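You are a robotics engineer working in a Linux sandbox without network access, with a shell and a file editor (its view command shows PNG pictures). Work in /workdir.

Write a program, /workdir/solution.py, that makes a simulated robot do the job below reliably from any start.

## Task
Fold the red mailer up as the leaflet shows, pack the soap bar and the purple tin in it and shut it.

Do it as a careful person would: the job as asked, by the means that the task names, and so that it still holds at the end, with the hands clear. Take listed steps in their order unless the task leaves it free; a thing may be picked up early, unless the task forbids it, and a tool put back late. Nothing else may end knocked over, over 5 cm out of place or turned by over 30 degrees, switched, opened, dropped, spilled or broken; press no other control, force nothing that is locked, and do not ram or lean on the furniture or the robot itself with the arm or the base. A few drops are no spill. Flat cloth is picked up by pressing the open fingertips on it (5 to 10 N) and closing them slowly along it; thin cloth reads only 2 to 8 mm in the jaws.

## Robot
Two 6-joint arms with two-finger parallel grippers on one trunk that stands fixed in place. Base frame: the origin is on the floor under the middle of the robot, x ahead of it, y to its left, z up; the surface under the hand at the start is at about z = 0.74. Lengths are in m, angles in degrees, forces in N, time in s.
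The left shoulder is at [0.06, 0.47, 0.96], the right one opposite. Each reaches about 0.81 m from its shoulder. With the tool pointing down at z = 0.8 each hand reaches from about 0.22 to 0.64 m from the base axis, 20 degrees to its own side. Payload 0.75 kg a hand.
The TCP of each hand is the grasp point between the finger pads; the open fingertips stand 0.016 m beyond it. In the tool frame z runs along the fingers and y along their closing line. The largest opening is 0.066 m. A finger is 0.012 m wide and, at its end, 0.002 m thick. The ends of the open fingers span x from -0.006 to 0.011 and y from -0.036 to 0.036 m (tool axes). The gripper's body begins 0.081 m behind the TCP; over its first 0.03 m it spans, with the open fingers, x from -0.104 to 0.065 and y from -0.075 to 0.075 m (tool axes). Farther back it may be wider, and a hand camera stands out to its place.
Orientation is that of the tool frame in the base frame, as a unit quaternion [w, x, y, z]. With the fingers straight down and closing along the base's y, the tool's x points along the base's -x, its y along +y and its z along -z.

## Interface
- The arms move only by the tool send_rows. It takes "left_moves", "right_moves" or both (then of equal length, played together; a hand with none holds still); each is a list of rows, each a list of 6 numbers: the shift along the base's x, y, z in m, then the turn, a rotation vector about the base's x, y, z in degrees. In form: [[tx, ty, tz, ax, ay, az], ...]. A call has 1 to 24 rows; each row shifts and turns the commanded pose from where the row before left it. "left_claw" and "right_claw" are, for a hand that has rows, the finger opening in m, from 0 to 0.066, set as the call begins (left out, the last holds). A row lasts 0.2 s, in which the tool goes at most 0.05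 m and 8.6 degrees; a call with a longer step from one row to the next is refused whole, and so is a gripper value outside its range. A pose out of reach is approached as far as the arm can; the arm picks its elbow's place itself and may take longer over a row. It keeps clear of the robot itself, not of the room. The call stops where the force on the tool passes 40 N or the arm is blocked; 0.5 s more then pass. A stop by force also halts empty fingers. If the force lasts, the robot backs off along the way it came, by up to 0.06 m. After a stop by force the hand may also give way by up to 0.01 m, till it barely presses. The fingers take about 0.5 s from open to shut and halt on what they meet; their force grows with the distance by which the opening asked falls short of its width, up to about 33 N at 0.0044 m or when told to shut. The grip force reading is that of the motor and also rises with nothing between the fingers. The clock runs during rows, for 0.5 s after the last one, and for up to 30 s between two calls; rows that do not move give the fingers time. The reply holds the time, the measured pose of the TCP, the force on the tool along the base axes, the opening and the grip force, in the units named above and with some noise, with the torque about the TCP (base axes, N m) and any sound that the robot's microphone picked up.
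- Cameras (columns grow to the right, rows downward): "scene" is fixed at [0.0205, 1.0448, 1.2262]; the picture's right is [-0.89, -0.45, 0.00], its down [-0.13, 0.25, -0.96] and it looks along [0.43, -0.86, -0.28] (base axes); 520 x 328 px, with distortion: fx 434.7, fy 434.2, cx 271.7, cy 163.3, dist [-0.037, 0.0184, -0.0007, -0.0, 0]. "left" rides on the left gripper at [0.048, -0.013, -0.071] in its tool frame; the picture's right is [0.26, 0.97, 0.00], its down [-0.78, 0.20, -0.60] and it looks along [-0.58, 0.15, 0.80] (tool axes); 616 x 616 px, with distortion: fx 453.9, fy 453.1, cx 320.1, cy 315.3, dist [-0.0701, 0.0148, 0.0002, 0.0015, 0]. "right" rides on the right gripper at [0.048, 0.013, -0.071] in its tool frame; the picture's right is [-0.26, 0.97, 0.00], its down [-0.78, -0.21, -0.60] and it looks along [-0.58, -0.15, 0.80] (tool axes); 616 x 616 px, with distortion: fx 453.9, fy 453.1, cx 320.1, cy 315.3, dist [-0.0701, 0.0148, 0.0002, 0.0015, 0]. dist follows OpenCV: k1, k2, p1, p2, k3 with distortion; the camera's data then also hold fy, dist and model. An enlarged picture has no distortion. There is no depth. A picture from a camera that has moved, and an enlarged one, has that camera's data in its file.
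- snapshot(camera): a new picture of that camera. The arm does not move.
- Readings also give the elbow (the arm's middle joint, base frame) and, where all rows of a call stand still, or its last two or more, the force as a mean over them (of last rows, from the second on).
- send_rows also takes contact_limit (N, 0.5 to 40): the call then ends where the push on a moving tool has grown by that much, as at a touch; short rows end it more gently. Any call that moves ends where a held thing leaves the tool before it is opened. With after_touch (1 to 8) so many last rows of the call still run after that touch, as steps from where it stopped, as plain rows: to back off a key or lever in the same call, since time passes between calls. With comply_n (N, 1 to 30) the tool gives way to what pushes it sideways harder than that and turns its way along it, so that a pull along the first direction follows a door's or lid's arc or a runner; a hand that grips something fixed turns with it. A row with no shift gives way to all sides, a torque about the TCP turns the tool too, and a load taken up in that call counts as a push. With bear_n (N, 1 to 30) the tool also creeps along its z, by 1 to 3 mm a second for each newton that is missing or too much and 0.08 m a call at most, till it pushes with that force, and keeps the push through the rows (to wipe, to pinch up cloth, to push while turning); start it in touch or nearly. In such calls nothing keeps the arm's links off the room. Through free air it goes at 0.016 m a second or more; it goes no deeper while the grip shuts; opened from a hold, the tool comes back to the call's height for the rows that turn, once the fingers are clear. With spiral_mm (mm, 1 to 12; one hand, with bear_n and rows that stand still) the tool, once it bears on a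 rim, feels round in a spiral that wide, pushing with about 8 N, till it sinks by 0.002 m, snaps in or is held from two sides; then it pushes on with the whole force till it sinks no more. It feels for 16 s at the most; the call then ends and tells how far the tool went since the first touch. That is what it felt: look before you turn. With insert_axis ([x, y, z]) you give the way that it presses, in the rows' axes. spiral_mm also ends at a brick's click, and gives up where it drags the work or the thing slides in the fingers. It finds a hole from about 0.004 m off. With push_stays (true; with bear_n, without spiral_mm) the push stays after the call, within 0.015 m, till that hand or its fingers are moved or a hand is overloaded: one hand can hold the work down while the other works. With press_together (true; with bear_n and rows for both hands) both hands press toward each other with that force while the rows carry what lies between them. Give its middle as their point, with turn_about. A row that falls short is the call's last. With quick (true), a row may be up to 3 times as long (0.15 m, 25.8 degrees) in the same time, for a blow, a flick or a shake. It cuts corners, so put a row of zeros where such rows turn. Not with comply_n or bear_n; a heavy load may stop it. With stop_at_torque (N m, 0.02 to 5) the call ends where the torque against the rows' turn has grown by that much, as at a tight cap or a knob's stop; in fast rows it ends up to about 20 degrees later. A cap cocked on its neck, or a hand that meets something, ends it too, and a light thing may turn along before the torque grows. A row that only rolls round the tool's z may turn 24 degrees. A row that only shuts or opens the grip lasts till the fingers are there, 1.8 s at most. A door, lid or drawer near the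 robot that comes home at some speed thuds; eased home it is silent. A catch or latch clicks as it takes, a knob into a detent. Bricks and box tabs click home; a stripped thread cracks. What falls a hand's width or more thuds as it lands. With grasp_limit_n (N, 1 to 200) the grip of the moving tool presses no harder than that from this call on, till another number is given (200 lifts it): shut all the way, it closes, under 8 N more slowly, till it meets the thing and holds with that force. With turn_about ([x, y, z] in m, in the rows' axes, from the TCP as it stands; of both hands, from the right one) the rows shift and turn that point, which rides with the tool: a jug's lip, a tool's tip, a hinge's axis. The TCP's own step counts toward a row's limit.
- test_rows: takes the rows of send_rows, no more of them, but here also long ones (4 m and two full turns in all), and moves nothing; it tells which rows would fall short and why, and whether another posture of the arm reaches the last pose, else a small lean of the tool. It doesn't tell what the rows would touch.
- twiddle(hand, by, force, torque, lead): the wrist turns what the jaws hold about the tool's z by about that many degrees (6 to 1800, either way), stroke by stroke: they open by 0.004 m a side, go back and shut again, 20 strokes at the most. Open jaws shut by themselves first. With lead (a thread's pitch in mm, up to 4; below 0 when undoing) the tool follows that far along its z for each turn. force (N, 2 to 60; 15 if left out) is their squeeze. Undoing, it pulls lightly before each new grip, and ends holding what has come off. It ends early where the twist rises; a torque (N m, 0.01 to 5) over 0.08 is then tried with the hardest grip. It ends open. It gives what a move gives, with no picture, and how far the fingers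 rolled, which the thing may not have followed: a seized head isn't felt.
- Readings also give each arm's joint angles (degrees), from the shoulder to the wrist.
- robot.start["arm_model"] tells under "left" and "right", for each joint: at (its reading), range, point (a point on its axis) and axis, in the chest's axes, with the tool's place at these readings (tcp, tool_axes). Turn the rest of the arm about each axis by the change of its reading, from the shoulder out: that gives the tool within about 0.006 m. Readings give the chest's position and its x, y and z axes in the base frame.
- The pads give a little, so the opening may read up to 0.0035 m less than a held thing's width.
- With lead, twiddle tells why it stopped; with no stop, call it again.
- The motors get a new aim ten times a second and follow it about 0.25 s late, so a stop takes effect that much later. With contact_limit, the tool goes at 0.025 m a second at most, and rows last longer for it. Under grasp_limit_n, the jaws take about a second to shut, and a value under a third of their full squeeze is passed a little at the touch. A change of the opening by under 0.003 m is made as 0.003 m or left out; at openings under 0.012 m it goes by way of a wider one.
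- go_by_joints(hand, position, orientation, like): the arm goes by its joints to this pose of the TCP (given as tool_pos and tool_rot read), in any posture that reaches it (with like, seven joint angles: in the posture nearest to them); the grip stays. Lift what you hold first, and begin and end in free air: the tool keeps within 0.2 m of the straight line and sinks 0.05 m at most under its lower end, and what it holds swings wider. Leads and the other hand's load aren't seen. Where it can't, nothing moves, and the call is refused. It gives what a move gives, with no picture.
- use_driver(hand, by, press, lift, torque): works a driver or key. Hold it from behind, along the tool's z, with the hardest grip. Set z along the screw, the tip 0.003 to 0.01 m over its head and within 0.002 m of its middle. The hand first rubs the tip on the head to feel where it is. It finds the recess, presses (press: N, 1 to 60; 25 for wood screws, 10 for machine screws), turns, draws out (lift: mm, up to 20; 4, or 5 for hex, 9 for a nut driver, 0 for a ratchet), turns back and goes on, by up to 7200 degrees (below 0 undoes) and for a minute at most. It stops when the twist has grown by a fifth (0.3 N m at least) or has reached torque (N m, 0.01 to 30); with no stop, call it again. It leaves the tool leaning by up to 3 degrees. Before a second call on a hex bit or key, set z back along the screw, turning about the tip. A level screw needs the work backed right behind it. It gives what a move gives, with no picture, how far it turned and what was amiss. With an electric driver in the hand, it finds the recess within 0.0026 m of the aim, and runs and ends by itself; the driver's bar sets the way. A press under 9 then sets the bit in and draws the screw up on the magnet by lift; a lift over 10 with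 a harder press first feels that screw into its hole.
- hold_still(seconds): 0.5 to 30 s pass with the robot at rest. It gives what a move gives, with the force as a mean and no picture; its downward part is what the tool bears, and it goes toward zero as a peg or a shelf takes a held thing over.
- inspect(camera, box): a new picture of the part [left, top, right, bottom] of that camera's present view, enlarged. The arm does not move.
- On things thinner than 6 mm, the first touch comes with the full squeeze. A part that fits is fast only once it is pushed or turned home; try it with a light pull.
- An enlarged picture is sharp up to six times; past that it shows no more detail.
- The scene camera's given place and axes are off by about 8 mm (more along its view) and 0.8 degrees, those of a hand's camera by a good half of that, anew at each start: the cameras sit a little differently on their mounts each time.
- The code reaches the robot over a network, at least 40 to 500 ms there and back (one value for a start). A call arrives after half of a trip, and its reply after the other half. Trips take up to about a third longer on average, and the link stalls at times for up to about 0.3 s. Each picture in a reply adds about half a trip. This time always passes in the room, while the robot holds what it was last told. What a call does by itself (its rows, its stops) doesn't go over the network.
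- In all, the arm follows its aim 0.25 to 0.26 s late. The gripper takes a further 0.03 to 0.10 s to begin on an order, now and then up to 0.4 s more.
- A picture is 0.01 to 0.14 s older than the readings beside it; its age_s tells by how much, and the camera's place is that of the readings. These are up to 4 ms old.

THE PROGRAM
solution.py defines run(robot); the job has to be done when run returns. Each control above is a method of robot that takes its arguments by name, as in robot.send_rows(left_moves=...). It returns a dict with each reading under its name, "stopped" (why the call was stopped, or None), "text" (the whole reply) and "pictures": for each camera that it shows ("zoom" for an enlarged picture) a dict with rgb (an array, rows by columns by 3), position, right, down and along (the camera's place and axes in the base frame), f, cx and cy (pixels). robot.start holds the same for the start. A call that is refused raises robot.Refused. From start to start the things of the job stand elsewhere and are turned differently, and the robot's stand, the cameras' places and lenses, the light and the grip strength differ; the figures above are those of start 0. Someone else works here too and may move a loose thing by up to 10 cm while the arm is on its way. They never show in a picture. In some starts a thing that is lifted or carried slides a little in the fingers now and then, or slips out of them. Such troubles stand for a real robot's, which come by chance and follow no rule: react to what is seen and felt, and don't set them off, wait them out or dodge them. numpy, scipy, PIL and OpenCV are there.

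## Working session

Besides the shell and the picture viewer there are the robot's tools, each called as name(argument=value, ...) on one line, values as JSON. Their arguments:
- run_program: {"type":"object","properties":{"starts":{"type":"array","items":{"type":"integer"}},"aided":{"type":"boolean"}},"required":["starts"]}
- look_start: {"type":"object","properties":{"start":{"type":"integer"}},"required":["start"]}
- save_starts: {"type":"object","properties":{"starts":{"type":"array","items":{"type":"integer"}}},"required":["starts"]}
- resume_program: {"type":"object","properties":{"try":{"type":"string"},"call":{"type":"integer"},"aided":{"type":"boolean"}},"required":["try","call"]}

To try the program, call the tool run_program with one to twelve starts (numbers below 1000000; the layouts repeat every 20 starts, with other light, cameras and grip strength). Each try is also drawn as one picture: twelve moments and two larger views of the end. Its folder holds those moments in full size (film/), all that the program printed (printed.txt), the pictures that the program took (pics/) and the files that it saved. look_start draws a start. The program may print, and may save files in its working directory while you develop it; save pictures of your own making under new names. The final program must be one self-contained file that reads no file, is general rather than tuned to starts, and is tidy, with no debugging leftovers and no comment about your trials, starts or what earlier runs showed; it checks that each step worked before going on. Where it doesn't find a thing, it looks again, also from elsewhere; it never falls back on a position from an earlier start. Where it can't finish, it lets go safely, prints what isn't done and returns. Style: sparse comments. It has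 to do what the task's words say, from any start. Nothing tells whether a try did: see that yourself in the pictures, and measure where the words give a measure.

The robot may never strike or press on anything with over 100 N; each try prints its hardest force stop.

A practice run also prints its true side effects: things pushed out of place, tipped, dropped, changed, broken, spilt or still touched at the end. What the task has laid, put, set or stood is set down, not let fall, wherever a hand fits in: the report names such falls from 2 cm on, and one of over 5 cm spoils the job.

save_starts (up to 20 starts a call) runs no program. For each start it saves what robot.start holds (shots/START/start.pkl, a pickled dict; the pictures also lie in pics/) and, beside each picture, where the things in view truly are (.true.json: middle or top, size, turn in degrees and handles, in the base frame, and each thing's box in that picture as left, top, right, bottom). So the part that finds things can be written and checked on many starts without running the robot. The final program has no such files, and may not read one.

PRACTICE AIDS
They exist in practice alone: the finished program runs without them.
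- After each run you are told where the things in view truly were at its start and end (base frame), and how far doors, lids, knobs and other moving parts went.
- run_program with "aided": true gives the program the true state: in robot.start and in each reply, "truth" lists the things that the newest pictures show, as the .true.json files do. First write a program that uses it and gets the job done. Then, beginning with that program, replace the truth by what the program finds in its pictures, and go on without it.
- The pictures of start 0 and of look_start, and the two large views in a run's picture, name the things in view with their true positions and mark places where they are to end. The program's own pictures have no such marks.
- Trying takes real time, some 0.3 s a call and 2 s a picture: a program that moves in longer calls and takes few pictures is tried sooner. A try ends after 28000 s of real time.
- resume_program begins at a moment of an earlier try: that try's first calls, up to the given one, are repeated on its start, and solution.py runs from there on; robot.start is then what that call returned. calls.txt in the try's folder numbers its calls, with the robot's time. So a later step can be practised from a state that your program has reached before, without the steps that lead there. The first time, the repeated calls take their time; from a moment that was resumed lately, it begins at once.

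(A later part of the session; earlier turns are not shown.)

```bash
cd /workdir; cat dev/job.py
```

```text
OPEN = 0.066
UP = np.array([0.0, 0.0, 1.0])


def finger(R, way, opening=OPEN):
    """Place along the closing line of the finger that lies toward `way`."""
    return np.sign(R[:, 1] @ way) * opening / 2


def heel(R, way=UP):
    """How far a fingertip's corner stands out from its middle, along `way`."""
    return 0.0065 * abs(R[:, 0] @ way) + 0.002 * abs(R[:, 1] @ way)


def astride(a, b, along, look):
    """Pose and opening that put the fingertips at `a` and `b`, pointing about `along`."""
    y = unit(b - a)
    z = unit(along - y * (along @ y))
    x = np.cross(y, z)
    return at_tip(aim(z, x * np.sign(x @ look)), (a + b) / 2), np.linalg.norm(b - a)


def turned(keys, t):
    """Orientation at `t` between the (t, R) pairs of `keys`."""
    s = np.interp(t, [k[0] for k in keys], np.arange(len(keys)))
    i = min(int(s), len(keys) - 2)
    return blend(pose(keys[i][1]), pose(keys[i + 1][1]), s - i)[:3, :3]


class Job:
    def __init__(self, robot):
        self.robot = robot
        self.arms = Arms(robot)
        self.left, self.right = self.arms.hands
        self.box = Mailer(flat_pose(0.37, 0, 0, 0.74))
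        self.walls = 0

    def go(self, paths, **how):
        self.arms.move(paths, free=True, **how)
        show(self, 'go', list(paths))
        self.arms.settle(list(paths))

    def travel(self, paths, **how):
        paths = {h: h.route(p if isinstance(p, list) else [p]) for h, p in paths.items()}
        self.arms.move(paths, free=True, **dict(dict(speed=0.22), **how))

    def other(self, hand):
        return self.right if hand is self.left else self.left

    def parked(self, hand):
        return pose(aim(leaning(-hand.sign * 90, 10), heading(-hand.sign * 90)), (0.34, hand.sign * 0.26, 0.93))

    def park(self, *hands, **how):
        self.travel({h: self.parked(h) for h in hands or self.arms.hands}, **how)

    def bear(self, hand, goal, push, y=0.0, rounds=1):
        """Go to `goal` pushing, then take the place where the fingertip stopped as the goal."""
        self.arms.move({hand: goal}, push={hand: push}, speed=0.04, rest=1)
        for _ in range(rounds):
            way = unit(push)
            self.arms.move({hand: shifted(hand.goal, way * (hand.miss(y) @ way))}, speed=0.04, rest=1)

    def hold(self, hand, u, v, R, force=16):
        spot = at_tip(R, self.box.at(u, v, BOARD) + UP * heel(R))
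        self.travel({hand: shifted(spot, UP * 0.012 - R[:, 2] * 0.08)}, grip={hand: 0})
        self.go({hand: shifted(spot, UP * 0.008)})
        self.bear(hand, spot, -UP * force)

    def let_go(self, hand):
        up = shifted(hand.goal, UP * 0.012)
        self.arms.move({hand: up}, push={hand: (0, 0, 0)}, speed=0.05)
        self.travel({hand: shifted(up, -up[:3, 2] * 0.08)})

    def press(self, hand, way, force, within=1.5):
        """Trim the push until the force that the arm reads along `way` is right."""
        for _ in range(5):
            short = force + hand.force @ way
            if abs(short) < within:
                return
            self.arms.move({}, push={hand: hand.push + way * short * 0.5}, rest=2)

    def prise(self, hand, edge, R, stops, force, stay):
        """Take a flat flap up by friction on its cut edge; edge(a) gives the edge and the way it faces at angle a."""
        arms, holder = self.arms, self.other(hand)
        point, out = edge(0)
        y = finger(R, out)
        start = at_tip(R, point + out * 0.006 - UP * BOARD / 2000, y)
        self.travel({hand: shifted(start, UP * 0.06)}, grip={hand: OPEN})
        self.go({hand: shifted(start, UP * 0.006)})
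        note(self, 'over')
        self.bear(hand, start, -UP * 10, y)
        near(self, 'down', hand, y)
        level, held = hand.tip(y)[2], holder.push
        arms.move({hand: shifted(hand.goal, -out * 0.007 - UP * 0.001)}, speed=0.02, rest=1,
                  push={hand: -out * (force + 2) - UP * 8, holder: held + out * (force - 8)})
        near(self, 'in', hand, y)
        for first, last in zip((0,) + stops, stops):
            path = []
            for a in np.linspace(first, last, 4)[1:]:
                p, way = edge(a)
                path.append(at_tip(R, p - way * 0.002 + UP * (level - point[2]), y))
            lift = np.cross(way, np.cross(UP, out))
            arms.move({hand: path}, push={hand: -way * force + lift * 2}, speed=0.03)
            hand.catch_up(y, lift)
            near(self, 'at %d' % last, hand, y, last == stops[-1], **{k: v * last for k, v in self.expect.items()})
        arms.wait(stay)
        state(self)
        hand.trim = np.zeros(3)
        arms.move({hand: shifted(hand.goal, way * 0.008)}, push={hand: (0, 0, 0), holder: held}, speed=0.05)
        note(self, 'off', **{k: v * last * .4 for k, v in self.expect.items()})

    def swing(self, hand, place, stops, y=0.0, push=None, speed=0.05):
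        """Follow place(a) through the angles of `stops`."""
        for first, last in zip(stops, stops[1:]):
            path = [place(a) for a in np.linspace(first, last, int(abs(last - first) / 6) + 2)[1:]]
            self.arms.move({hand: path}, push={hand: push(last)} if push else None, speed=speed)
            hand.catch_up(y, unit(apply(path[-1], TIP + (0, y, 0)) - apply(path[-2], TIP + (0, y, 0))))
            near(self, 'at %d' % last, hand, y, last == stops[-1], **{k: v * last for k, v in self.expect.items()})

    def bottom_out(self, hand, goal, wall, y, facing=155, forces=(8, 14)):
        """Press a wall over against its stop and let the crease creep."""
        for force in forces:
            self.arms.move({hand: goal}, push={hand: unit(self.box.frame(wall, {wall: facing})[:3, 2]) * force}, speed=0.03, rest=1)
            near(self, 'hard', hand, y)
        self.arms.wait(12)

    def withdraw(self, hand, way, far=0.05):
        hand.trim = np.zeros(3)
        self.arms.move({hand: shifted(hand.goal, way)}, push={hand: (0, 0, 0)}, speed=0.06)
        self.travel({hand: shifted(hand.goal, -hand.goal[:3, 2] * far)})

    def edge(self, panel, u, v, out, angles):
        def place(a):
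            T = self.box.frame(panel, angles(a))
            return apply(T, np.array([u, v, BOARD / 2]) / 1000), T[:3, :3] @ (out[0], out[1], 0)
        return place

    def look(self):
        state(self, take=True)

    def front(self):
        box, hand = self.box, self.right
        self.hold(self.left, 28, 50, box.tool(-130, 39, 23), 23)
        edge = self.edge('front', -108.5, 26, (-1, 0), lambda a: {'front': a})
        self.expect = {'F': 1}
        self.prise(hand, edge, box.tool(0, 7, 90), (6, 16, 28, 42), 14, 3)
        keys = [(10, box.tool(35, 16, 92)), (70, box.tool(60, 12, 70)), (140, box.tool(70, 22, 65))]
        y = finger(keys[0][1], box.way(-1, 0, 0))

        def place(a):
            R, A = turned(keys, a), {'front': a}
            low = box.at(-108.5, -22, 0, 'front', A)
            low = low + R[:, 2] * min(0.014, low[2] - box.at(0, 0, 4)[2])
            return at_tip(R, low + (box.at(-96, -22, -1, 'front', A) - low) * np.interp(a, (65, 95), (0, 1)), y)

        def push(a):
            axes = box.frame('front', {'front': a})[:3, :3]
            return axes[:, 0] * np.interp(a, (50, 80), (4, 0)) + axes[:, 2] * (1 + a / 45)
        self.press(self.left, -UP, 24)
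        self.go({hand: [shifted(hand.goal, box.way(-0.008, 0, 0)), shifted(place(12), box.way(-0.004, 0, 0))]})
        near(self, 'down', hand, y)
        self.arms.move({hand: place(12)}, push={hand: push(0) * 0.7}, speed=0.03)
        near(self, 'under', hand, y)
        self.swing(hand, place, (12, 30, 50, 70, 95, 120, 135, 142), y, push)
        self.bottom_out(hand, place(148), 'front', y)
        state(self)
        self.withdraw(hand, UP * 0.03 + box.way(-0.02, 0, 0))
        note(self, 'off', True, F=85)
        self.let_go(self.left)

    def start_wing(self):
        box = self.box
        self.hold(self.left, 160, 40, box.tool(-70, 36, 4))
        edge = self.edge('right wing', 162, -122, (0, -1), lambda a: {'right wing': a})
        self.expect = {'rW': 1}
        self.prise(self.right, edge, box.tool(90, 8, 0), (7, 20, 35, 52), 9, 3)
        self.withdraw(self.right, UP * 0.005)
        self.let_go(self.left)

    def on_wing(self, hand, angles, skew, u=163, v=98):
        """Pose with the fingers astride the lid wing, pointing at its crease."""
        wing = hand.side + ' wing'
        R = self.box.frame(wing, angles)[:3, :3] @ rot(UP, -hand.sign * skew) @ aim((0, -hand.sign, 0), (-1, 0, 0))
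        return at_tip(R, self.box.at(u, hand.sign * v, BOARD / 2, wing, angles))

    def lift_back(self):
        """Raise the back wall and the lid by the right wing."""
        box, hand = self.box, self.right
        self.hold(self.left, -14, 8, box.tool(-53, 19, 177))

        def place(a):
            return self.on_wing(hand, {'back': a, 'right wing': np.interp(a, (15, 60, 97), (38, 24, 18))}, 14, 170)
        R = self.on_wing(hand, {'back': 0, 'right wing': 35}, 14)[:3, :3]
        y = finger(R, -UP)
        start = at_tip(R, box.at(170, -130, 6), y)
        self.travel({hand: shifted(start, UP * 0.05)}, grip={hand: OPEN})
        self.go({hand: start})
        note(self, 'beside', True)
        self.arms.move({hand: at_tip(R, box.at(170, -101, 6), y)}, speed=0.04)
        near(self, 'under', hand, y, True, rW=30)
        for opening in (0.044, 0.022):
            self.arms.move({hand: blend(hand.goal, place(8), 0.4)}, grip={hand: opening}, speed=0.04)
        self.arms.move({hand: place(8)}, grip={hand: 0}, speed=0.04, rest=3)
        near(self, 'pinched', hand, 0, True, B=8, rW=38)
        self.expect = {'B': 1}
        self.swing(hand, place, (8, 25, 50, 75, 97), 0, lambda a: box.frame('back', {'back': a})[:3, 2] * a / 40)
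        self.arms.wait(6)
        state(self)
        hand.trim = np.zeros(3)
        self.arms.move({hand: [place(80), place(57)]}, push={hand: (0, 0, 0)}, speed=0.1)
        note(self, 'back', B=57, rW=26)
        self.arms.move({}, grip={hand: 0.025}, rest=2)
        self.travel({hand: shifted(hand.goal, -hand.goal[:3, 2] * 0.05)})
        note(self, 'off', True)
        self.let_go(self.left)

    def fold_back(self):
        box, hand = self.box, self.right
        self.hold(self.left, -17, 127, box.tool(-85, 38, 120), 20)
        keys = [(50, box.tool(111, 67, 98)), (110, box.tool(140, 50, 138))]
        y = 0.0

        def place(a):
            return at_tip(turned(keys, a), box.at(np.interp(a, (130, 142), (126, 108)), np.interp(a, (50, 95), (-68, -62)), -4, 'lid', {'back': a}), y)
        start = place(44)
        self.travel({hand: shifted(start, -start[:3, 2] * 0.08)}, grip={hand: 0})
        self.go({hand: start})
        note(self, 'beside', True)
        self.expect = {'B': 1}
        self.swing(hand, place, (44, 75, 100, 118, 130, 136, 142), y, lambda a: box.frame('back', {'back': a})[:3, 2] * a / 45)
        self.bottom_out(hand, place(147), 'back', y, 170, (6, 10))
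        state(self)
        hand.trim = np.zeros(3)
        self.arms.move({hand: [place(a) for a in (130, 115, 100, 85, 72)]}, push={hand: (0, 0, 0)})
        note(self, 'back', B=85)
        self.withdraw(hand, box.way(0, -0.01, 0), 0.07)
        note(self, 'off', True)
        self.let_go(self.left)

    def ears(self, hand):
        box, s, holder = self.box, hand.sign, self.other(hand)
        self.hold(holder, 0, -s * 118, box.tool(s * 90, 30, 0))
        for end, first, last in ((1, (-105, 47, -100), (-79, 59, -57)), (-1, (-92, 43, -20), (-99, 51, 20))):
            ear = '%s %s ear' % (hand.side, 'back' if end > 0 else 'front')
            keys = [(a, box.tool(s * toward, tilt, s * look)) for a, (toward, tilt, look) in ((0, first), (148, last))]

            def place(a):
                # Bearing low and rising keeps the wall from leaning in, which would jam the ear on the floor.
                angles = {ear: a, HINGES[ear][0]: np.interp(a, (0, 70), (80, 70))}
                return at_tip(turned(keys, a), box.at(end * np.interp(a, (60, 120), (72, 77)), s * 123, -4, ear, angles))
            start = shifted(place(0), box.way(end * 0.028, 0, 0.003))
            self.travel({hand: shifted(start, -start[:3, 2] * 0.07)}, grip={hand: 0})
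            self.go({hand: start})
            note(self, 'beside')
            self.expect = {SHORT[ear]: 1}
            self.swing(hand, place, (0, 45, 90, 120, 140, 152), 0, lambda a: box.frame(ear, {ear: a})[:3, 2] * a / 90)
            self.arms.wait(8)
            state(self)
            hand.trim = np.zeros(3)
            self.arms.move({hand: [place(a) for a in (135, 120, 105, 90, 75)]}, push={hand: (0, 0, 0)})
            self.withdraw(hand, box.way(0, s * 0.01, 0), 0.09)
            note(self, 'off', True, **{SHORT[ear]: 88})
        self.let_go(holder)

    def stand_walls(self):
        """Folding the ears lets both walls sag; stand them up again, and bend the right wing straight."""
        box, hand = self.box, self.right
        self.hold(self.left, -17, 127, box.tool(-85, 38, 120))

        def place(a):
            return at_tip(box.tool(62, 18, 72), box.at(-101, -30, -3, 'front', {'front': a}))
        start = place(56)
        self.travel({hand: shifted(start, -start[:3, 2] * 0.08)}, grip={hand: 0})
        self.go({hand: start})
        note(self, 'beside')
        self.expect = {'F': 1}
        self.swing(hand, place, (56, 85, 95), 0, lambda a: box.frame('front', {'front': a})[:3, 2] * a / 30)
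        self.arms.wait(2)
        hand.trim = np.zeros(3)
        self.arms.move({hand: [place(84), place(70)]}, push={hand: (0, 0, 0)})
        note(self, 'back', F=85)
        self.withdraw(hand, box.way(0, -0.01, 0), 0.08)

        def place(a, wing):
            return self.on_wing(hand, {'back': a, 'right wing': wing}, 18, 168)
        start = place(box.angle['back'], box.angle['right wing'] - 6)
        self.travel({hand: shifted(start, -start[:3, 2] * 0.06)}, grip={hand: OPEN})
        self.go({hand: start})
        note(self, 'astride', True)
        self.arms.move({}, grip={hand: 0}, rest=3)
        self.arms.move({hand: [place(88, 10), place(92, -10), place(94, -24)]}, speed=0.05)
        near(self, 'bent', hand, 0, True, B=94, rW=-24)
        self.arms.wait(5)
        self.arms.move({hand: place(87, 0)}, speed=0.05)
        near(self, 'eased', hand, 0, False, B=86, rW=0)
        self.arms.move({}, grip={hand: 0.025}, rest=2)
        self.travel({hand: shifted(hand.goal, -hand.goal[:3, 2] * 0.05)})
        note(self, 'off', True)
        self.let_go(self.left)

    def jaws(self, s, lower, upper, u=-1):
        """Pose and opening that put the two fingertips at these (v, w) beside the side wall `s`."""
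        box = self.box
        a, b = box.at(u, s * lower[0], lower[1]), box.at(u, s * upper[0], upper[1])
        tilt = np.degrees(np.arctan2(upper[1] - lower[1], lower[0] - upper[0]))
        R = box.tool(-s * 90, tilt, 0)
        pitch = np.interp(tilt, (0, 12, 34), (22, 17, 0)) * np.sign(np.cross(R[:, 1], R[:, 2]) @ box.way(1, 0, 0))
        return at_tip(rot(R[:, 1], pitch) @ R, (a + b) / 2), np.linalg.norm(a - b)

    def lift_side(self, hand):
        s, side, box = hand.sign, hand.side + ' ', self.box
        self.hold(self.other(hand), -9, -s * 22, box.tool(s * 45, 16, -s * 89))
        edge = self.edge(side + 'inner', -10, s * 202.5, (0, s), lambda a: {side + 'inner': a})
        self.expect = {side[0] + 'I': 1}
        self.prise(hand, edge, box.tool(-s * 90, 7, 0), (7, 20, 40, 62), 9, 2)
        self.withdraw(hand, UP * 0.005 + box.way(0, s * 0.015, 0), 0.02)
        keys = [(20, box.tool(-s * 90, 50, 0)), (90, box.tool(-s * 90, 48, 0))]
        y = s * np.sign(keys[0][1][:, 1] @ box.way(0, 1, 0)) * OPEN / 2
        start = at_tip(keys[0][1], box.at(-10, s * 203, 6), y)
        self.travel({hand: [shifted(hand.goal, box.way(0, s * 0.03, 0)), shifted(start, box.way(0, s * 0.01, 0.03))]})
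        self.go({hand: start})
        note(self, 'beside', True)
        self.arms.move({hand: at_tip(keys[0][1], box.at(-10, s * 160, 8), y)}, push={hand: box.way(0, -s * 1, 0)}, speed=0.04)
        near(self, 'wedge', hand, y, True, **{side[0] + 'O': 10, side[0] + 'I': 30})

        def place(a):
            return at_tip(turned(keys, a), box.at(-10, s * 163, -1, side + 'inner', {side + 'outer': a, side + 'top': 4, side + 'inner': 29}), y)
        self.expect = {side[0] + 'O': 1}
        self.swing(hand, place, (2, 18, 50, 80, 94), y, lambda a: box.frame(side + 'outer', {side + 'outer': a})[:3, 2] * a / 45)
        self.arms.wait(5)
        state(self)
        hand.trim = np.zeros(3)
        self.arms.move({hand: [place(70), place(45)]}, push={hand: (0, 0, 0)})
        note(self, 'back', **{side[0] + 'O': 50})
        self.withdraw(hand, box.way(0, s * 0.01, 0), 0.09)
        note(self, 'off', True)

    def roll_side(self, hand):
        s, side, box, arms = hand.sign, hand.side + ' ', self.box, self.arms
        # Angles of the three creases, how far out the upper finger bears, and where the lower one is.
        keys = np.array([(40, 0, 25, 10, 165, 22), (92, 3, 28, 10, 100, 36), (92, 45, 32, 10, 93, 35), (92, 88, 35, 10, 91, 34),
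                         (90, 90, 48, 24, 91, 32), (90, 88, 62, 36, 91, 22), (90, 88, 66, 47, 91, 12)], float)

        def place(t):
            outer, top, inner, far, v, w = (np.interp(t, range(len(keys)), column) for column in keys.T)
            angles = {side + 'outer': outer, side + 'top': top, side + 'inner': inner}
            upper = apply(inv(box.place), box.at(0, s * (150 + far), 0, side + 'inner', angles)) * 1000
            return self.jaws(s, (v, w), (s * upper[1], upper[2])), box.frame(side + 'inner', angles)[:3, 2], angles
        (start, opening), _, _ = place(0)
        self.travel({hand: shifted(start, box.way(0, s * 0.03, 0.03))}, grip={hand: opening})
        self.go({hand: start})
        note(self, 'open', True)
        for t in (0.5, 1, 1.5, 2, 2.5, 3, 3.5, 4, 4.5, 5, 6):
            (goal, opening), way, angles = place(t)
            arms.move({hand: goal}, grip={hand: opening}, push={hand: way * np.interp(t, (0, 1, 1.5, 3, 4, 5), (1, 3, 6, 6, 3, 0)) * (np.abs(UP) if t > 2.7 else 1)}, speed=0.05)
            hand.catch_up(0, gain=0.5)
            near(self, 'roll %.1f' % t, hand, 0, t in (1, 2, 3, 4, 5), **{SHORT[k]: a for k, a in angles.items()})
            if t == 3:
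                self.let_go(self.other(hand))
                self.park(self.other(hand))
                near(self, 'alone', hand)
        hand.trim = np.zeros(3)
        for opening in (0.022, 0.016, 0.011, 0):
            arms.move({hand: self.jaws(s, (90, 14), (90 - max(opening * 1000, 10), 14))[0]}, grip={hand: opening}, rest=2)
            near(self, 'pinch', hand, 0, opening == 0, **{side[0] + 'T': 90, side[0] + 'I': 90})
        for limit, down in ((8, 14), (5, 14), (3, 14)):
            arms.move({hand: shifted(hand.goal, -UP * 0.003)}, grip={hand: 0}, push={hand: -UP * down}, rest=3, grasp_limit_n=limit)
            near(self, 'ease %d' % limit, hand, 0, True)
            if arms.clicks > self.walls:
                break
        if arms.clicks > self.walls:
            self.walls = arms.clicks
            hand.trim = np.zeros(3)
            arms.move({}, grip={hand: 0.025}, push={hand: (0, 0, 0)}, rest=3, grasp_limit_n=200)
            near(self, 'open', hand, 0, True)
            self.travel({hand: [shifted(hand.goal, box.way(0, 0, 0.03)), shifted(hand.goal, box.way(-0.018, 0, 0.07))]})
        note(self, 'off', True)

    def pack(self, hand, item):
        box, arms, s = self.box, self.arms, hand.sign
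        centre, length = item
        out = unit((centre - hand.chain.point[0]) * (1, 1, 0))
        length = length * np.sign(length @ out)
        R = aim(length * np.tan(np.radians(14)) - UP, -length)
        for lean in range(0, 40, 3):
            grasp = at_tip(rot(length, lean * np.sign(np.cross(length, -UP) @ out)) @ R, centre - UP * 0.002)
            if np.linalg.norm(grasp[:3, 3] - 0.205 * grasp[:3, 2] - hand.chain.point[0]) < 0.56:
                break
        log('lean', lean)
        self.travel({hand: shifted(grasp, -grasp[:3, 2] * 0.05)}, grip={hand: OPEN})
        self.go({hand: grasp})
        note(self, 'astride', True)
        arms.move({}, grip={hand: 0}, rest=5, grasp_limit_n=14)
        note(self, 'held')
        down = at_tip(box.tool(0, 14, 180), box.at(8, s * 28, BOARD + 7))
        self.travel({hand: [shifted(grasp, -grasp[:3, 2] * 0.1), shifted(down, box.way(-0.02, s * 0.12, 0.1)), shifted(down, box.way(-0.016, 0, 0.07))]}, speed=0.15)
        self.go({hand: shifted(down, box.way(-0.012, 0, 0.04))})
        self.go({hand: shifted(down, UP * 0.006)}, speed=0.06)
        note(self, 'low', True)
        arms.move({hand: down}, push={hand: -UP * 5}, speed=0.03, rest=1)
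        note(self, 'down')
        arms.move({}, grip={hand: 0.05}, push={hand: (0, 0, 0)}, rest=3, grasp_limit_n=200)
        self.travel({hand: shifted(down, box.way(-0.02, 0, 0.09))})
        note(self, 'off', True)

    def clamp(self, hand):
        """Hold the box by a finished side wall."""
        spot = at_tip(self.box.tool(0, 18, 180), self.box.at(-27, hand.sign * 85, 44))
        self.travel({hand: shifted(spot, -spot[:3, 2] * 0.06)}, grip={hand: 0.03})
        self.go({hand: spot})
        self.arms.move({}, grip={hand: 0}, rest=3)
        note(self, 'clamp')

    def unclamp(self, hand):
        self.arms.move({}, grip={hand: 0.026}, rest=2)
        self.travel({hand: shifted(hand.goal, -hand.goal[:3, 2] * 0.06)})

    def crease_tuck(self, hand):
        box, arms, s = self.box, self.arms, hand.sign

        def place(a):
            angles = {'tuck': a, 'lid': -a / 15}
            axes = box.frame('tuck', angles)[:3, :3]
            return at_tip(axes @ aim(heading(-s * 106), (-1, 0, 0)), box.at(242, s * 54, BOARD / 2, 'tuck', angles))
        start = place(0)
        self.travel({hand: shifted(start, -start[:3, 2] * 0.06)}, grip={hand: OPEN})
        self.go({hand: start})
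        note(self, 'astride', True)
        arms.move({}, grip={hand: 0}, rest=3)
        self.expect = {'tuck': 1}
        self.swing(hand, place, (0, 35, 70, 105))
        arms.wait(8)
        state(self)
        hand.trim = np.zeros(3)
        arms.move({hand: [place(a) for a in (90, 75, 62)]})
        note(self, 'back', tuck=62)
        arms.move({}, grip={hand: 0.025}, rest=2)
        self.travel({hand: shifted(hand.goal, -hand.goal[:3, 2] * 0.05)})
        note(self, 'off', True)

    def overfold(self, hand, flap, spot, along, look, stops):
        """One finger sweeps a flap of the lid over; past square the other one backs the lid, and they squeeze."""
        box, arms = self.box, self.arms
        lid = box.frame('lid')

        def place(a):
            front = box.at(*spot, 0, flap, {flap: a})
            depth = apply(inv(lid), front)[2] if a > 92 else 0.038
            return astride(front - lid[:3, 2] * depth, front, lid[:3, :3] @ along, lid[:3, :3] @ look)
        start, opening = place(stops[0])
        self.travel({hand: shifted(start, -start[:3, 2] * 0.07)}, grip={hand: opening})
        self.go({hand: start})
        note(self, 'behind', True)
        for first, last in zip(stops, stops[1:]):
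            arms.move({hand: [place(a)[0] for a in np.linspace(first, last, 4)[1:]]}, grip={hand: place(last)[1]}, speed=0.04)
            hand.catch_up(gain=0.6)
            near(self, 'at %d' % last, hand, 0, last in (90, stops[-1]), **{SHORT[flap]: last})
        arms.wait(10)
        state(self)
        hand.trim = np.zeros(3)
        for a in (135, 110, 80):
            arms.move({hand: place(a)[0]}, grip={hand: place(a)[1]})
            near(self, 'back %d' % a, hand, 0, False, **{SHORT[flap]: max(a, 95)})
        self.travel({hand: shifted(hand.goal, -hand.goal[:3, 2] * 0.06)})
        note(self, 'off', True)

    def fold_tuck(self, hand):
        self.overfold(hand, 'tuck', (251, hand.sign * 22), heading(180 + hand.sign * 22), (0, hand.sign, 0), (30, 60, 75, 90, 110, 130, 150, 170))

    def fold_wing(self, hand):
        self.overfold(hand, hand.side + ' wing', (172, hand.sign * 113), heading(-hand.sign * 102), (1, 0, 0), (-35, 15, 40, 65, 90, 110, 130, 145, 156))

    def shut(self):
        box, arms, hand = self.box, self.arms, self.right
        stop = at_tip(box.tool(-66, 46, 24), box.at(-64, 32, 24))
        self.travel({self.left: shifted(stop, box.way(-0.02, 0.06, 0.06))}, grip={self.left: 0})
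        self.go({self.left: [shifted(stop, box.way(-0.012, 0, 0)), stop]})

        def place(a, tuck=None):
            behind = box.at(np.interp(a, (0, 50), (197, 191)), -4, -1, 'lid', {'lid': a})
            ahead = behind + box.way(-OPEN, 0, 0) if tuck is None else box.at(238, -4, -1, 'tuck', {'lid': a, 'tuck': tuck})
            return astride(behind, ahead, box.way(*leaning(90, 12)), box.way(0, -1, 0))
        start = place(-16)[0]
        self.travel({hand: shifted(start, UP * 0.04)}, grip={hand: OPEN})
        self.go({hand: start})
        note(self, 'behind', True)
        y = finger(start[:3, :3], box.way(1, 0, 0))
        self.expect = {'lid': 1}
        self.swing(hand, lambda a: place(a)[0], (-16, 15, 32, 48), y)
        for a, tuck in ((51, 80), (53, 110), (63, 110), (74, 110)):
            goal, opening = place(a, tuck)
            arms.move({hand: goal}, grip={hand: opening}, speed=0.04, rest=1)
            hand.catch_up(gain=0.6)
            near(self, 'guide %d' % a, hand, 0, True, lid=a, tuck=max(tuck, 100))
        self.travel({self.left: shifted(stop, box.way(-0.02, 0.06, 0.06))})
        self.park(self.left)
        arms.move({hand: place(76)[0]}, grip={hand: OPEN}, speed=0.06)
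        near(self, 'open', hand, y, True, lid=76)
        arms.move({hand: [place(85)[0], place(93)[0]]}, push={hand: -UP * 8}, speed=0.03)
        near(self, 'shut', hand, y, True, lid=92, tuck=90)
        arms.wait(12)
        state(self)
        self.withdraw(hand, UP * 0.03)
        note(self, 'off', True)
```

```bash
cd /workdir; cat dev/base.py dev/cam.py dev/hand.py dev/box.py
```

```text
import re

import numpy as np
import cv2
from scipy.spatial.transform import Rotation as Rot

SIDES = ('left', 'right')


def unit(v):
    v = np.asarray(v, float)
    return v / np.linalg.norm(v)


def rot(axis, deg):
    return Rot.from_rotvec(unit(axis) * np.radians(deg)).as_matrix()


def rotvec(R):
    return Rot.from_matrix(R).as_rotvec()


def from_rotvec(v):
    return Rot.from_rotvec(v).as_matrix()


def pose(R=None, p=(0, 0, 0)):
    T = np.eye(4)
    if R is not None:
        T[:3, :3] = R
    T[:3, 3] = p
    return T


def inv(T):
    return pose(T[:3, :3].T, -T[:3, :3].T @ T[:3, 3])


def apply(T, pts):
    return np.asarray(pts, float) @ T[:3, :3].T + T[:3, 3]


def about(point, axis, deg):
    R = rot(axis, deg)
    return pose(R, np.asarray(point, float) - R @ np.asarray(point, float))


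def flat_pose(x, y, yaw, z=0.0):
    return pose(rot((0, 0, 1), yaw), (x, y, z))


def yaw_of(T):
    return np.degrees(np.arctan2(T[1, 0], T[0, 0]))


def wrap(deg):
    return (deg + 180.0) % 360.0 - 180.0


def aim(along, look):
    """Tool axes with z along `along` and the camera looking toward `look`."""
    z = unit(along)
    x = -np.asarray(look, float)
    x = unit(x - z * (x @ z))
    return np.column_stack([x, np.cross(z, x), z])


def heading(deg):
    return np.array([np.cos(np.radians(deg)), np.sin(np.radians(deg)), 0.0])


def leaning(toward, tilt):
    return heading(toward) * np.sin(np.radians(tilt)) - np.array([0, 0, np.cos(np.radians(tilt))])


def read_pose(reply, side):
    w, x, y, z = reply[side + '_tool_rot']
    return pose(Rot.from_quat([x, y, z, w]).as_matrix(), reply[side + '_tool_pos'])


class Chain:
    def __init__(self, start, side):
        m = start['arm_model'][side]
        keep = [i for i, a in enumerate(m['axis']) if np.linalg.norm(a) > 0.5]
        self.keep = keep
        chest = pose(np.array(start['chest axes']).T, start['chest position'])
        self.at = np.array(m['at'])[keep]
        self.range = np.array(m['range'])[keep]
        self.point = apply(chest, np.array(m['point'])[keep])
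        self.axis = np.array([unit(chest[:3, :3] @ m['axis'][i]) for i in keep])
        self.home = chest @ pose(Rot.from_matrix(np.array(m['tool_axes']).T).as_matrix(), m['tcp'])

    def frames(self, q):
        T = np.eye(4)
        pts, axes = [], []
        for p, a, d in zip(self.point, self.axis, np.asarray(q) - self.at):
            pts.append(apply(T, p))
            axes.append(T[:3, :3] @ a)
            T = T @ about(p, a, d)
        return T @ self.home, np.array(pts), np.array(axes)

    def jacobian(self, q):
        T, pts, axes = self.frames(q)
        return T, np.vstack([np.cross(axes, T[:3, 3] - pts).T, axes.T])

    def solve(self, goal, q):
        q = np.array(q, float)
        for _ in range(60):
            T, J = self.jacobian(q)
            e = np.r_[goal[:3, 3] - T[:3, 3], rotvec(goal[:3, :3] @ T[:3, :3].T)]
            if np.abs(e).max() < 1e-4:
                break
            d = J.T @ np.linalg.solve(J @ J.T + 1e-5 * np.eye(6), e)
            q = np.clip(q + np.degrees(d) * min(1, 0.3 / np.abs(d).max()), *self.range.T)
        return q, np.abs(e).max()


class View:
    def __init__(self, pic):
        self.rgb = pic['rgb']
        self.K = np.array([[pic['f'], 0, pic['cx']], [0, pic.get('fy', pic['f']), pic['cy']], [0, 0, 1.0]])
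        self.dist = np.zeros(5) if pic.get('dist') is None else np.array(pic['dist'], float)
        axes = np.column_stack([pic['right'], pic['down'], pic['along']])
        self.read = pose(Rot.from_matrix(axes).as_matrix(), pic['position'])
        self.T = self.read.copy()

    def pixels(self, local):
        z = np.maximum(local[..., 2], 1e-3)
        x, y = np.clip(local[..., 0] / z, -1.3, 1.3), np.clip(local[..., 1] / z, -1.3, 1.3)
        k1, k2, p1, p2, k3 = self.dist
        r2 = x * x + y * y
        g = 1 + r2 * (k1 + r2 * (k2 + r2 * k3))
        u = x * g + 2 * p1 * x * y + p2 * (r2 + 2 * x * x)
        v = y * g + p1 * (r2 + 2 * y * y) + 2 * p2 * x * y
        return np.stack([u * self.K[0, 0] + self.K[0, 2], v * self.K[1, 1] + self.K[1, 2]], -1)

    def project(self, pts, T=None):
        return self.pixels(apply(inv(self.T if T is None else T), pts))

    def rays(self, px):
        n = cv2.undistortPoints(np.asarray(px, float).reshape(-1, 1, 2), self.K, self.dist).reshape(-1, 2)
        return np.column_stack([n, np.ones(len(n))])

    def on_level(self, px, z):
        d = self.rays(px) @ self.T[:3, :3].T
        return self.T[:3, 3] + d * ((z - self.T[2, 3]) / np.minimum(d[:, 2], -1e-3))[:, None]

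    def from_above(self, img, frame, span, step, z):
        gx, gy = np.meshgrid(np.arange(span[0], span[1], step), np.arange(span[2], span[3], step))
        px = self.project(apply(frame, np.stack([gx, gy, np.full_like(gx, z)], -1))).astype(np.float32)
        return cv2.remap(img, px[..., 0], px[..., 1], cv2.INTER_LINEAR)


PLAY = np.radians([0.16, 0.5, 0.45, 0.2, 0.25, 0.18])
STIFFNESS = np.array([170.0, 270.0, 450.0, 70.0, 280.0, 50.0])
TIP = np.array([0.0025, 0.0, 0.016])


def blend(A, B, t):
    return pose(from_rotvec(rotvec(B[:3, :3] @ A[:3, :3].T) * t) @ A[:3, :3], A[:3, 3] + (B[:3, 3] - A[:3, 3]) * t)


def gap(A, B):
    return np.r_[B[:3, 3] - A[:3, 3], rotvec(B[:3, :3] @ A[:3, :3].T)]


def shifted(T, d):
    return pose(T[:3, :3], T[:3, 3] + d)


def at_tip(R, p, y=0.0):
    """Pose of the TCP that puts the fingertip lying `y` along the closing line at `p`."""
    return pose(R, np.asarray(p, float) - R @ (TIP + (0, y, 0)))


class Hand:
    """One arm: its calibration, and the command that makes its soft joints reach a wanted pose."""

    def __init__(self, start, side):
        self.side = side
        self.sign = 1 if side == 'left' else -1
        self.chain = Chain(start, side)
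        self.offset = np.zeros(6)
        # What the joints fall short by: a fixed shift, joint biases, droop under the arm's weight, and play.
        self.sag = np.r_[np.zeros(12), np.radians([0, 2.3, 0.3, 2, 1.5, 0]), np.ones(6)]
        self.sag_cov = np.diag(np.r_[np.zeros(6), np.radians([0.3] * 6 + [0, 0.7, 0.7, 1.5, 1.5, 0]), [0.3] * 6] ** 2)
        self.opening = start[side + '_width']
        self.take(start)
        self.resume()

    def take(self, reply):
        s = self.side
        self.read = read_pose(reply, s)
        self.q = self.chain.solve(self.read, np.array(reply[s + '_joint angles'])[self.chain.keep])[0]
        self.force = np.array(reply.get(s + '_mean force', reply[s + '_contact_force']))
        self.width = reply[s + '_width']

    def pose(self):
        return self.chain.frames(self.q + self.offset)[0]

    def tip(self, y=0.0):
        return apply(self.pose(), TIP + (0, y, 0))

    def miss(self, y=0.0):
        return self.tip(y) - apply(self.goal, TIP + (0, y, 0))

    def posture(self, T):
        """Joint angles for a pose, with the wrist unflipped and clear of its stops."""
        wrist = T[:3, 3] - 0.205 * T[:3, 2] - self.chain.point[0]
        tries = [self.chain.solve(T, [-np.degrees(np.arctan2(wrist[1], wrist[0])), 30, 70, 0, 70, roll]) for roll in (0, -120, 120)]
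        return min(tries, key=lambda t: t[1] * 1000 + abs(t[0][3]) / 90 + abs(t[0][5]) / 400)[0]

    def route(self, poses):
        """Straight lines for the fingertip, with the wrist turning the way that its stops allow."""
        path, A, p = [], self.goal, self.q_goal + self.offset
        for B in poses:
            q = self.posture(B)
            n = int(np.abs(q - p).max() / 15) + 1
            for t in np.arange(1, n) / n:
                path.append(at_tip(self.chain.frames(p + (q - p) * t)[0][:3, :3], apply(A, TIP) * (1 - t) + apply(B, TIP) * t))
            path.append(B)
            A, p = B, q
        return path

    def loaded(self):
        return np.linalg.norm(self.force) > 10

    def catch_up(self, y=0.0, way=None, gain=0.8):
        """Lead the command by what the fingertip lags, in all directions or along `way`."""
        lag = -self.miss(y)
        self.trim = self.trim + gain * (lag if way is None else way * (lag @ way))
        self.trim /= max(1.0, np.linalg.norm(self.trim) / 0.02)

    def sag_map(self, T, J):
        shift = np.eye(6)
        shift[3:, 3:] = T[:3, :3]
        play = PLAY + np.radians([0, 1.45, 0, 0, 0, 0]) * np.abs(J[2])
        return np.hstack([shift, J, -J * J[2], -J * play * self.sense])

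    def learn(self):
        T, J = self.chain.jacobian(self.q)
        M = self.sag_map(T, J)
        self.sag_cov[6:12, 6:12] += np.eye(6) * np.radians(0.07) ** 2
        S = M @ self.sag_cov @ M.T + J @ J.T * np.radians(0.2) ** 2 + np.eye(6) * 1e-8
        G = self.sag_cov @ M.T @ np.linalg.inv(S)
        self.sag += G @ (gap(self.command, T) - M @ self.sag)
        self.sag_cov -= G @ M @ self.sag_cov

    def led(self, T, lead):
        return pose(from_rotvec(lead[3:]) @ T[:3, :3], T[:3, 3] + lead[:3])

    def resume(self):
        """At the start and after a stopped call the command is not known, only where the hand is."""
        self.goal, self.q_goal, self.q_led = self.pose(), self.q.copy(), self.q.copy()
        self.sense, self.push, self.trim = np.zeros(6), np.zeros(3), np.zeros(3)
        T, J = self.chain.jacobian(self.q)
        self.command = self.led(T, -self.sag_map(T, J) @ self.sag)
        self.sag_cov[:6, :6] += np.diag(np.r_[[0.005] * 3, np.radians([1.5] * 3)] ** 2)

    def row(self, goal, push):
        q, miss = self.chain.solve(goal, self.q_goal + self.offset)
        if miss > 0.003:
            raise Trouble('the %s hand cannot reach %s' % (self.side, np.round(goal[:3, 3], 3)))
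        q -= self.offset
        T, J = self.chain.jacobian(q)
        strain = J.T @ np.r_[push, np.cross(T[:3, :3] @ TIP, push)] / STIFFNESS
        q_led = q + np.degrees(strain)
        self.sense = np.clip(self.sense + (q_led - self.q_led) / 0.15, -1, 1)
        self.goal, self.q_goal, self.q_led, self.push = goal, q, q_led, push
        step = gap(self.command, self.led(shifted(T, self.trim), J @ strain - self.sag_map(T, J) @ self.sag))
        step /= max(1.0, np.linalg.norm(step[:3]) / 0.049, np.degrees(np.linalg.norm(step[3:])) / 8.5)
        self.command = self.led(self.command, step)
        return [float(x) for x in np.r_[step[:3], np.degrees(step[3:])]]


class Trouble(Exception):
    pass


class Stopped(Trouble):
    pass


class Arms:
    def __init__(self, robot):
        self.robot = robot
        self.left, self.right = (Hand(robot.start, s) for s in SIDES)
        self.hands = (self.left, self.right)
        self.clicks = 0

    def move(self, paths, speed=0.15, grip=None, push=None, rest=0, free=False, **extra):
        """Play lists of poses, one list for each hand; the push goes over to `push` on the way."""
        grip, push = grip or {}, push or {}
        for h in paths if free else ():
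            h.trim = np.zeros(3)
        paths = {h: [h.goal] + (p if isinstance(p, list) else [p]) for h, p in paths.items()}
        for h in list(grip) + list(push):
            paths.setdefault(h, [h.goal, h.goal])
        marks = {}
        for h, p in paths.items():
            d = [gap(a, b) for a, b in zip(p, p[1:])]
            marks[h] = np.cumsum([0] + [max(np.linalg.norm(x[:3]) / (0.2 * speed), np.degrees(np.linalg.norm(x[3:])) / 6, 1e-6) for x in d])
        n = int(np.ceil(max([m[-1] for m in marks.values()] + [np.linalg.norm(push[h] - h.push) / 3 for h in push] + [1])))
        plan = {}
        for h, p in paths.items():
            first, last = h.push, np.array(push.get(h, h.push), float)
            plan[h] = []
            for t in list(np.arange(1, n + 1) / n) + [1.0] * rest:
                s = np.interp(t * marks[h][-1], marks[h], np.arange(len(p)))
                i = min(int(s), len(p) - 2)
                plan[h].append((blend(p[i], p[i + 1], s - i), first + (last - first) * t))
        for h, w in grip.items():
            h.opening = w
        self.play(plan, dict({h.side + '_claw': float(w) for h, w in grip.items()}, **extra))
        if free:
            for h in paths:
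                if not h.loaded():
                    h.learn()

    def play(self, plan, extra):
        """Send (pose, push) steps. Springy card in the jaws can end a call early; then go on from there."""
        for _ in range(40):
            rows = {h.side + '_moves': [h.row(*step) for step in steps[:24]] for h, steps in plan.items()}
            self.take(self.robot.send_rows(**rows, **extra))
            why = self.reply['stopped'] or next((key for key in self.reply if 'out of reach' in key), None)
            done, extra = 24, {}
            if why:
                kept = {h: (h.goal, h.push, h.trim) for h in self.hands}
                for h in self.hands:
                    h.resume()
                if 'left the tool' not in why:
                    raise Stopped(why)
                done = int(re.search(r'row (\d+)', why).group(1)) - 1
                length = max(len(steps) for steps in plan.values())
                for h, (goal, push, h.trim) in kept.items():
                    plan.setdefault(h, [(goal, push)] * length)
                    extra[h.side + '_claw'] = float(h.opening)
            plan = {h: steps[done:] for h, steps in plan.items() if steps[done:]}
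            if not plan:
                return
        raise Stopped('the move is stopped again and again')

    def wait(self, seconds):
        self.take(self.robot.hold_still(seconds=seconds))

    def take(self, reply):
        self.reply = reply
        self.clicks += 'click' in reply['text']
        for h in self.hands:
            h.take(reply)

    def settle(self, hands, within=0.0012, tries=3):
        for _ in range(tries):
            off = [h for h in hands if np.linalg.norm(h.miss()) > within and not h.loaded()]
            if not off:
                return
            for h in off:
                h.q_led = h.q.copy()
            self.move({h: h.goal for h in off}, rest=1, free=True)


# Mailer, in mm on the flat blank: u toward the lid, v to the left, origin in the middle of the floor.
BOARD = 3.0
HINGES = {'front': ('floor', (-54, 0), (0, 1, 0)), 'back': ('floor', (54, 0), (0, -1, 0)),
          'lid': ('back', (109, 0), (0, -1, 0)), 'tuck': ('lid', (213.5, 0), (0, -1, 0))}
for _side, _s in (('left ', 1), ('right ', -1)):
    for _name, _parent, _v in (('front ear', 'front', 84.8), ('back ear', 'back', 84.8), ('outer', 'floor', 88.3),
                               ('top', _side + 'outer', 143.4), ('inner', _side + 'top', 150), ('wing', 'lid', 76.9)):
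        HINGES[_side + _name] = (_parent, (0, _s * _v), (_s, 0, 0))


def hinge_turn(name, deg):
    _, (u, v), axis = HINGES[name]
    return about(np.array([u, v, BOARD / 2]) / 1000, axis, deg)


class Mailer:
    def __init__(self, place):
        self.place = place
        self.angle = dict.fromkeys(HINGES, 0.0)

    def frame(self, panel='floor', angles=None):
        if panel == 'floor':
            return self.place
        return self.frame(HINGES[panel][0], angles) @ hinge_turn(panel, (angles or {}).get(panel, self.angle[panel]))

    def at(self, u, v, w, panel='floor', angles=None):
        return apply(self.frame(panel, angles), np.array([u, v, w]) / 1000)

    def way(self, u, v, w):
        return self.place[:3, :3] @ np.array([u, v, w], float)

    def tool(self, toward, tilt, look):
        return self.place[:3, :3] @ aim(leaning(toward, tilt), heading(look))
```

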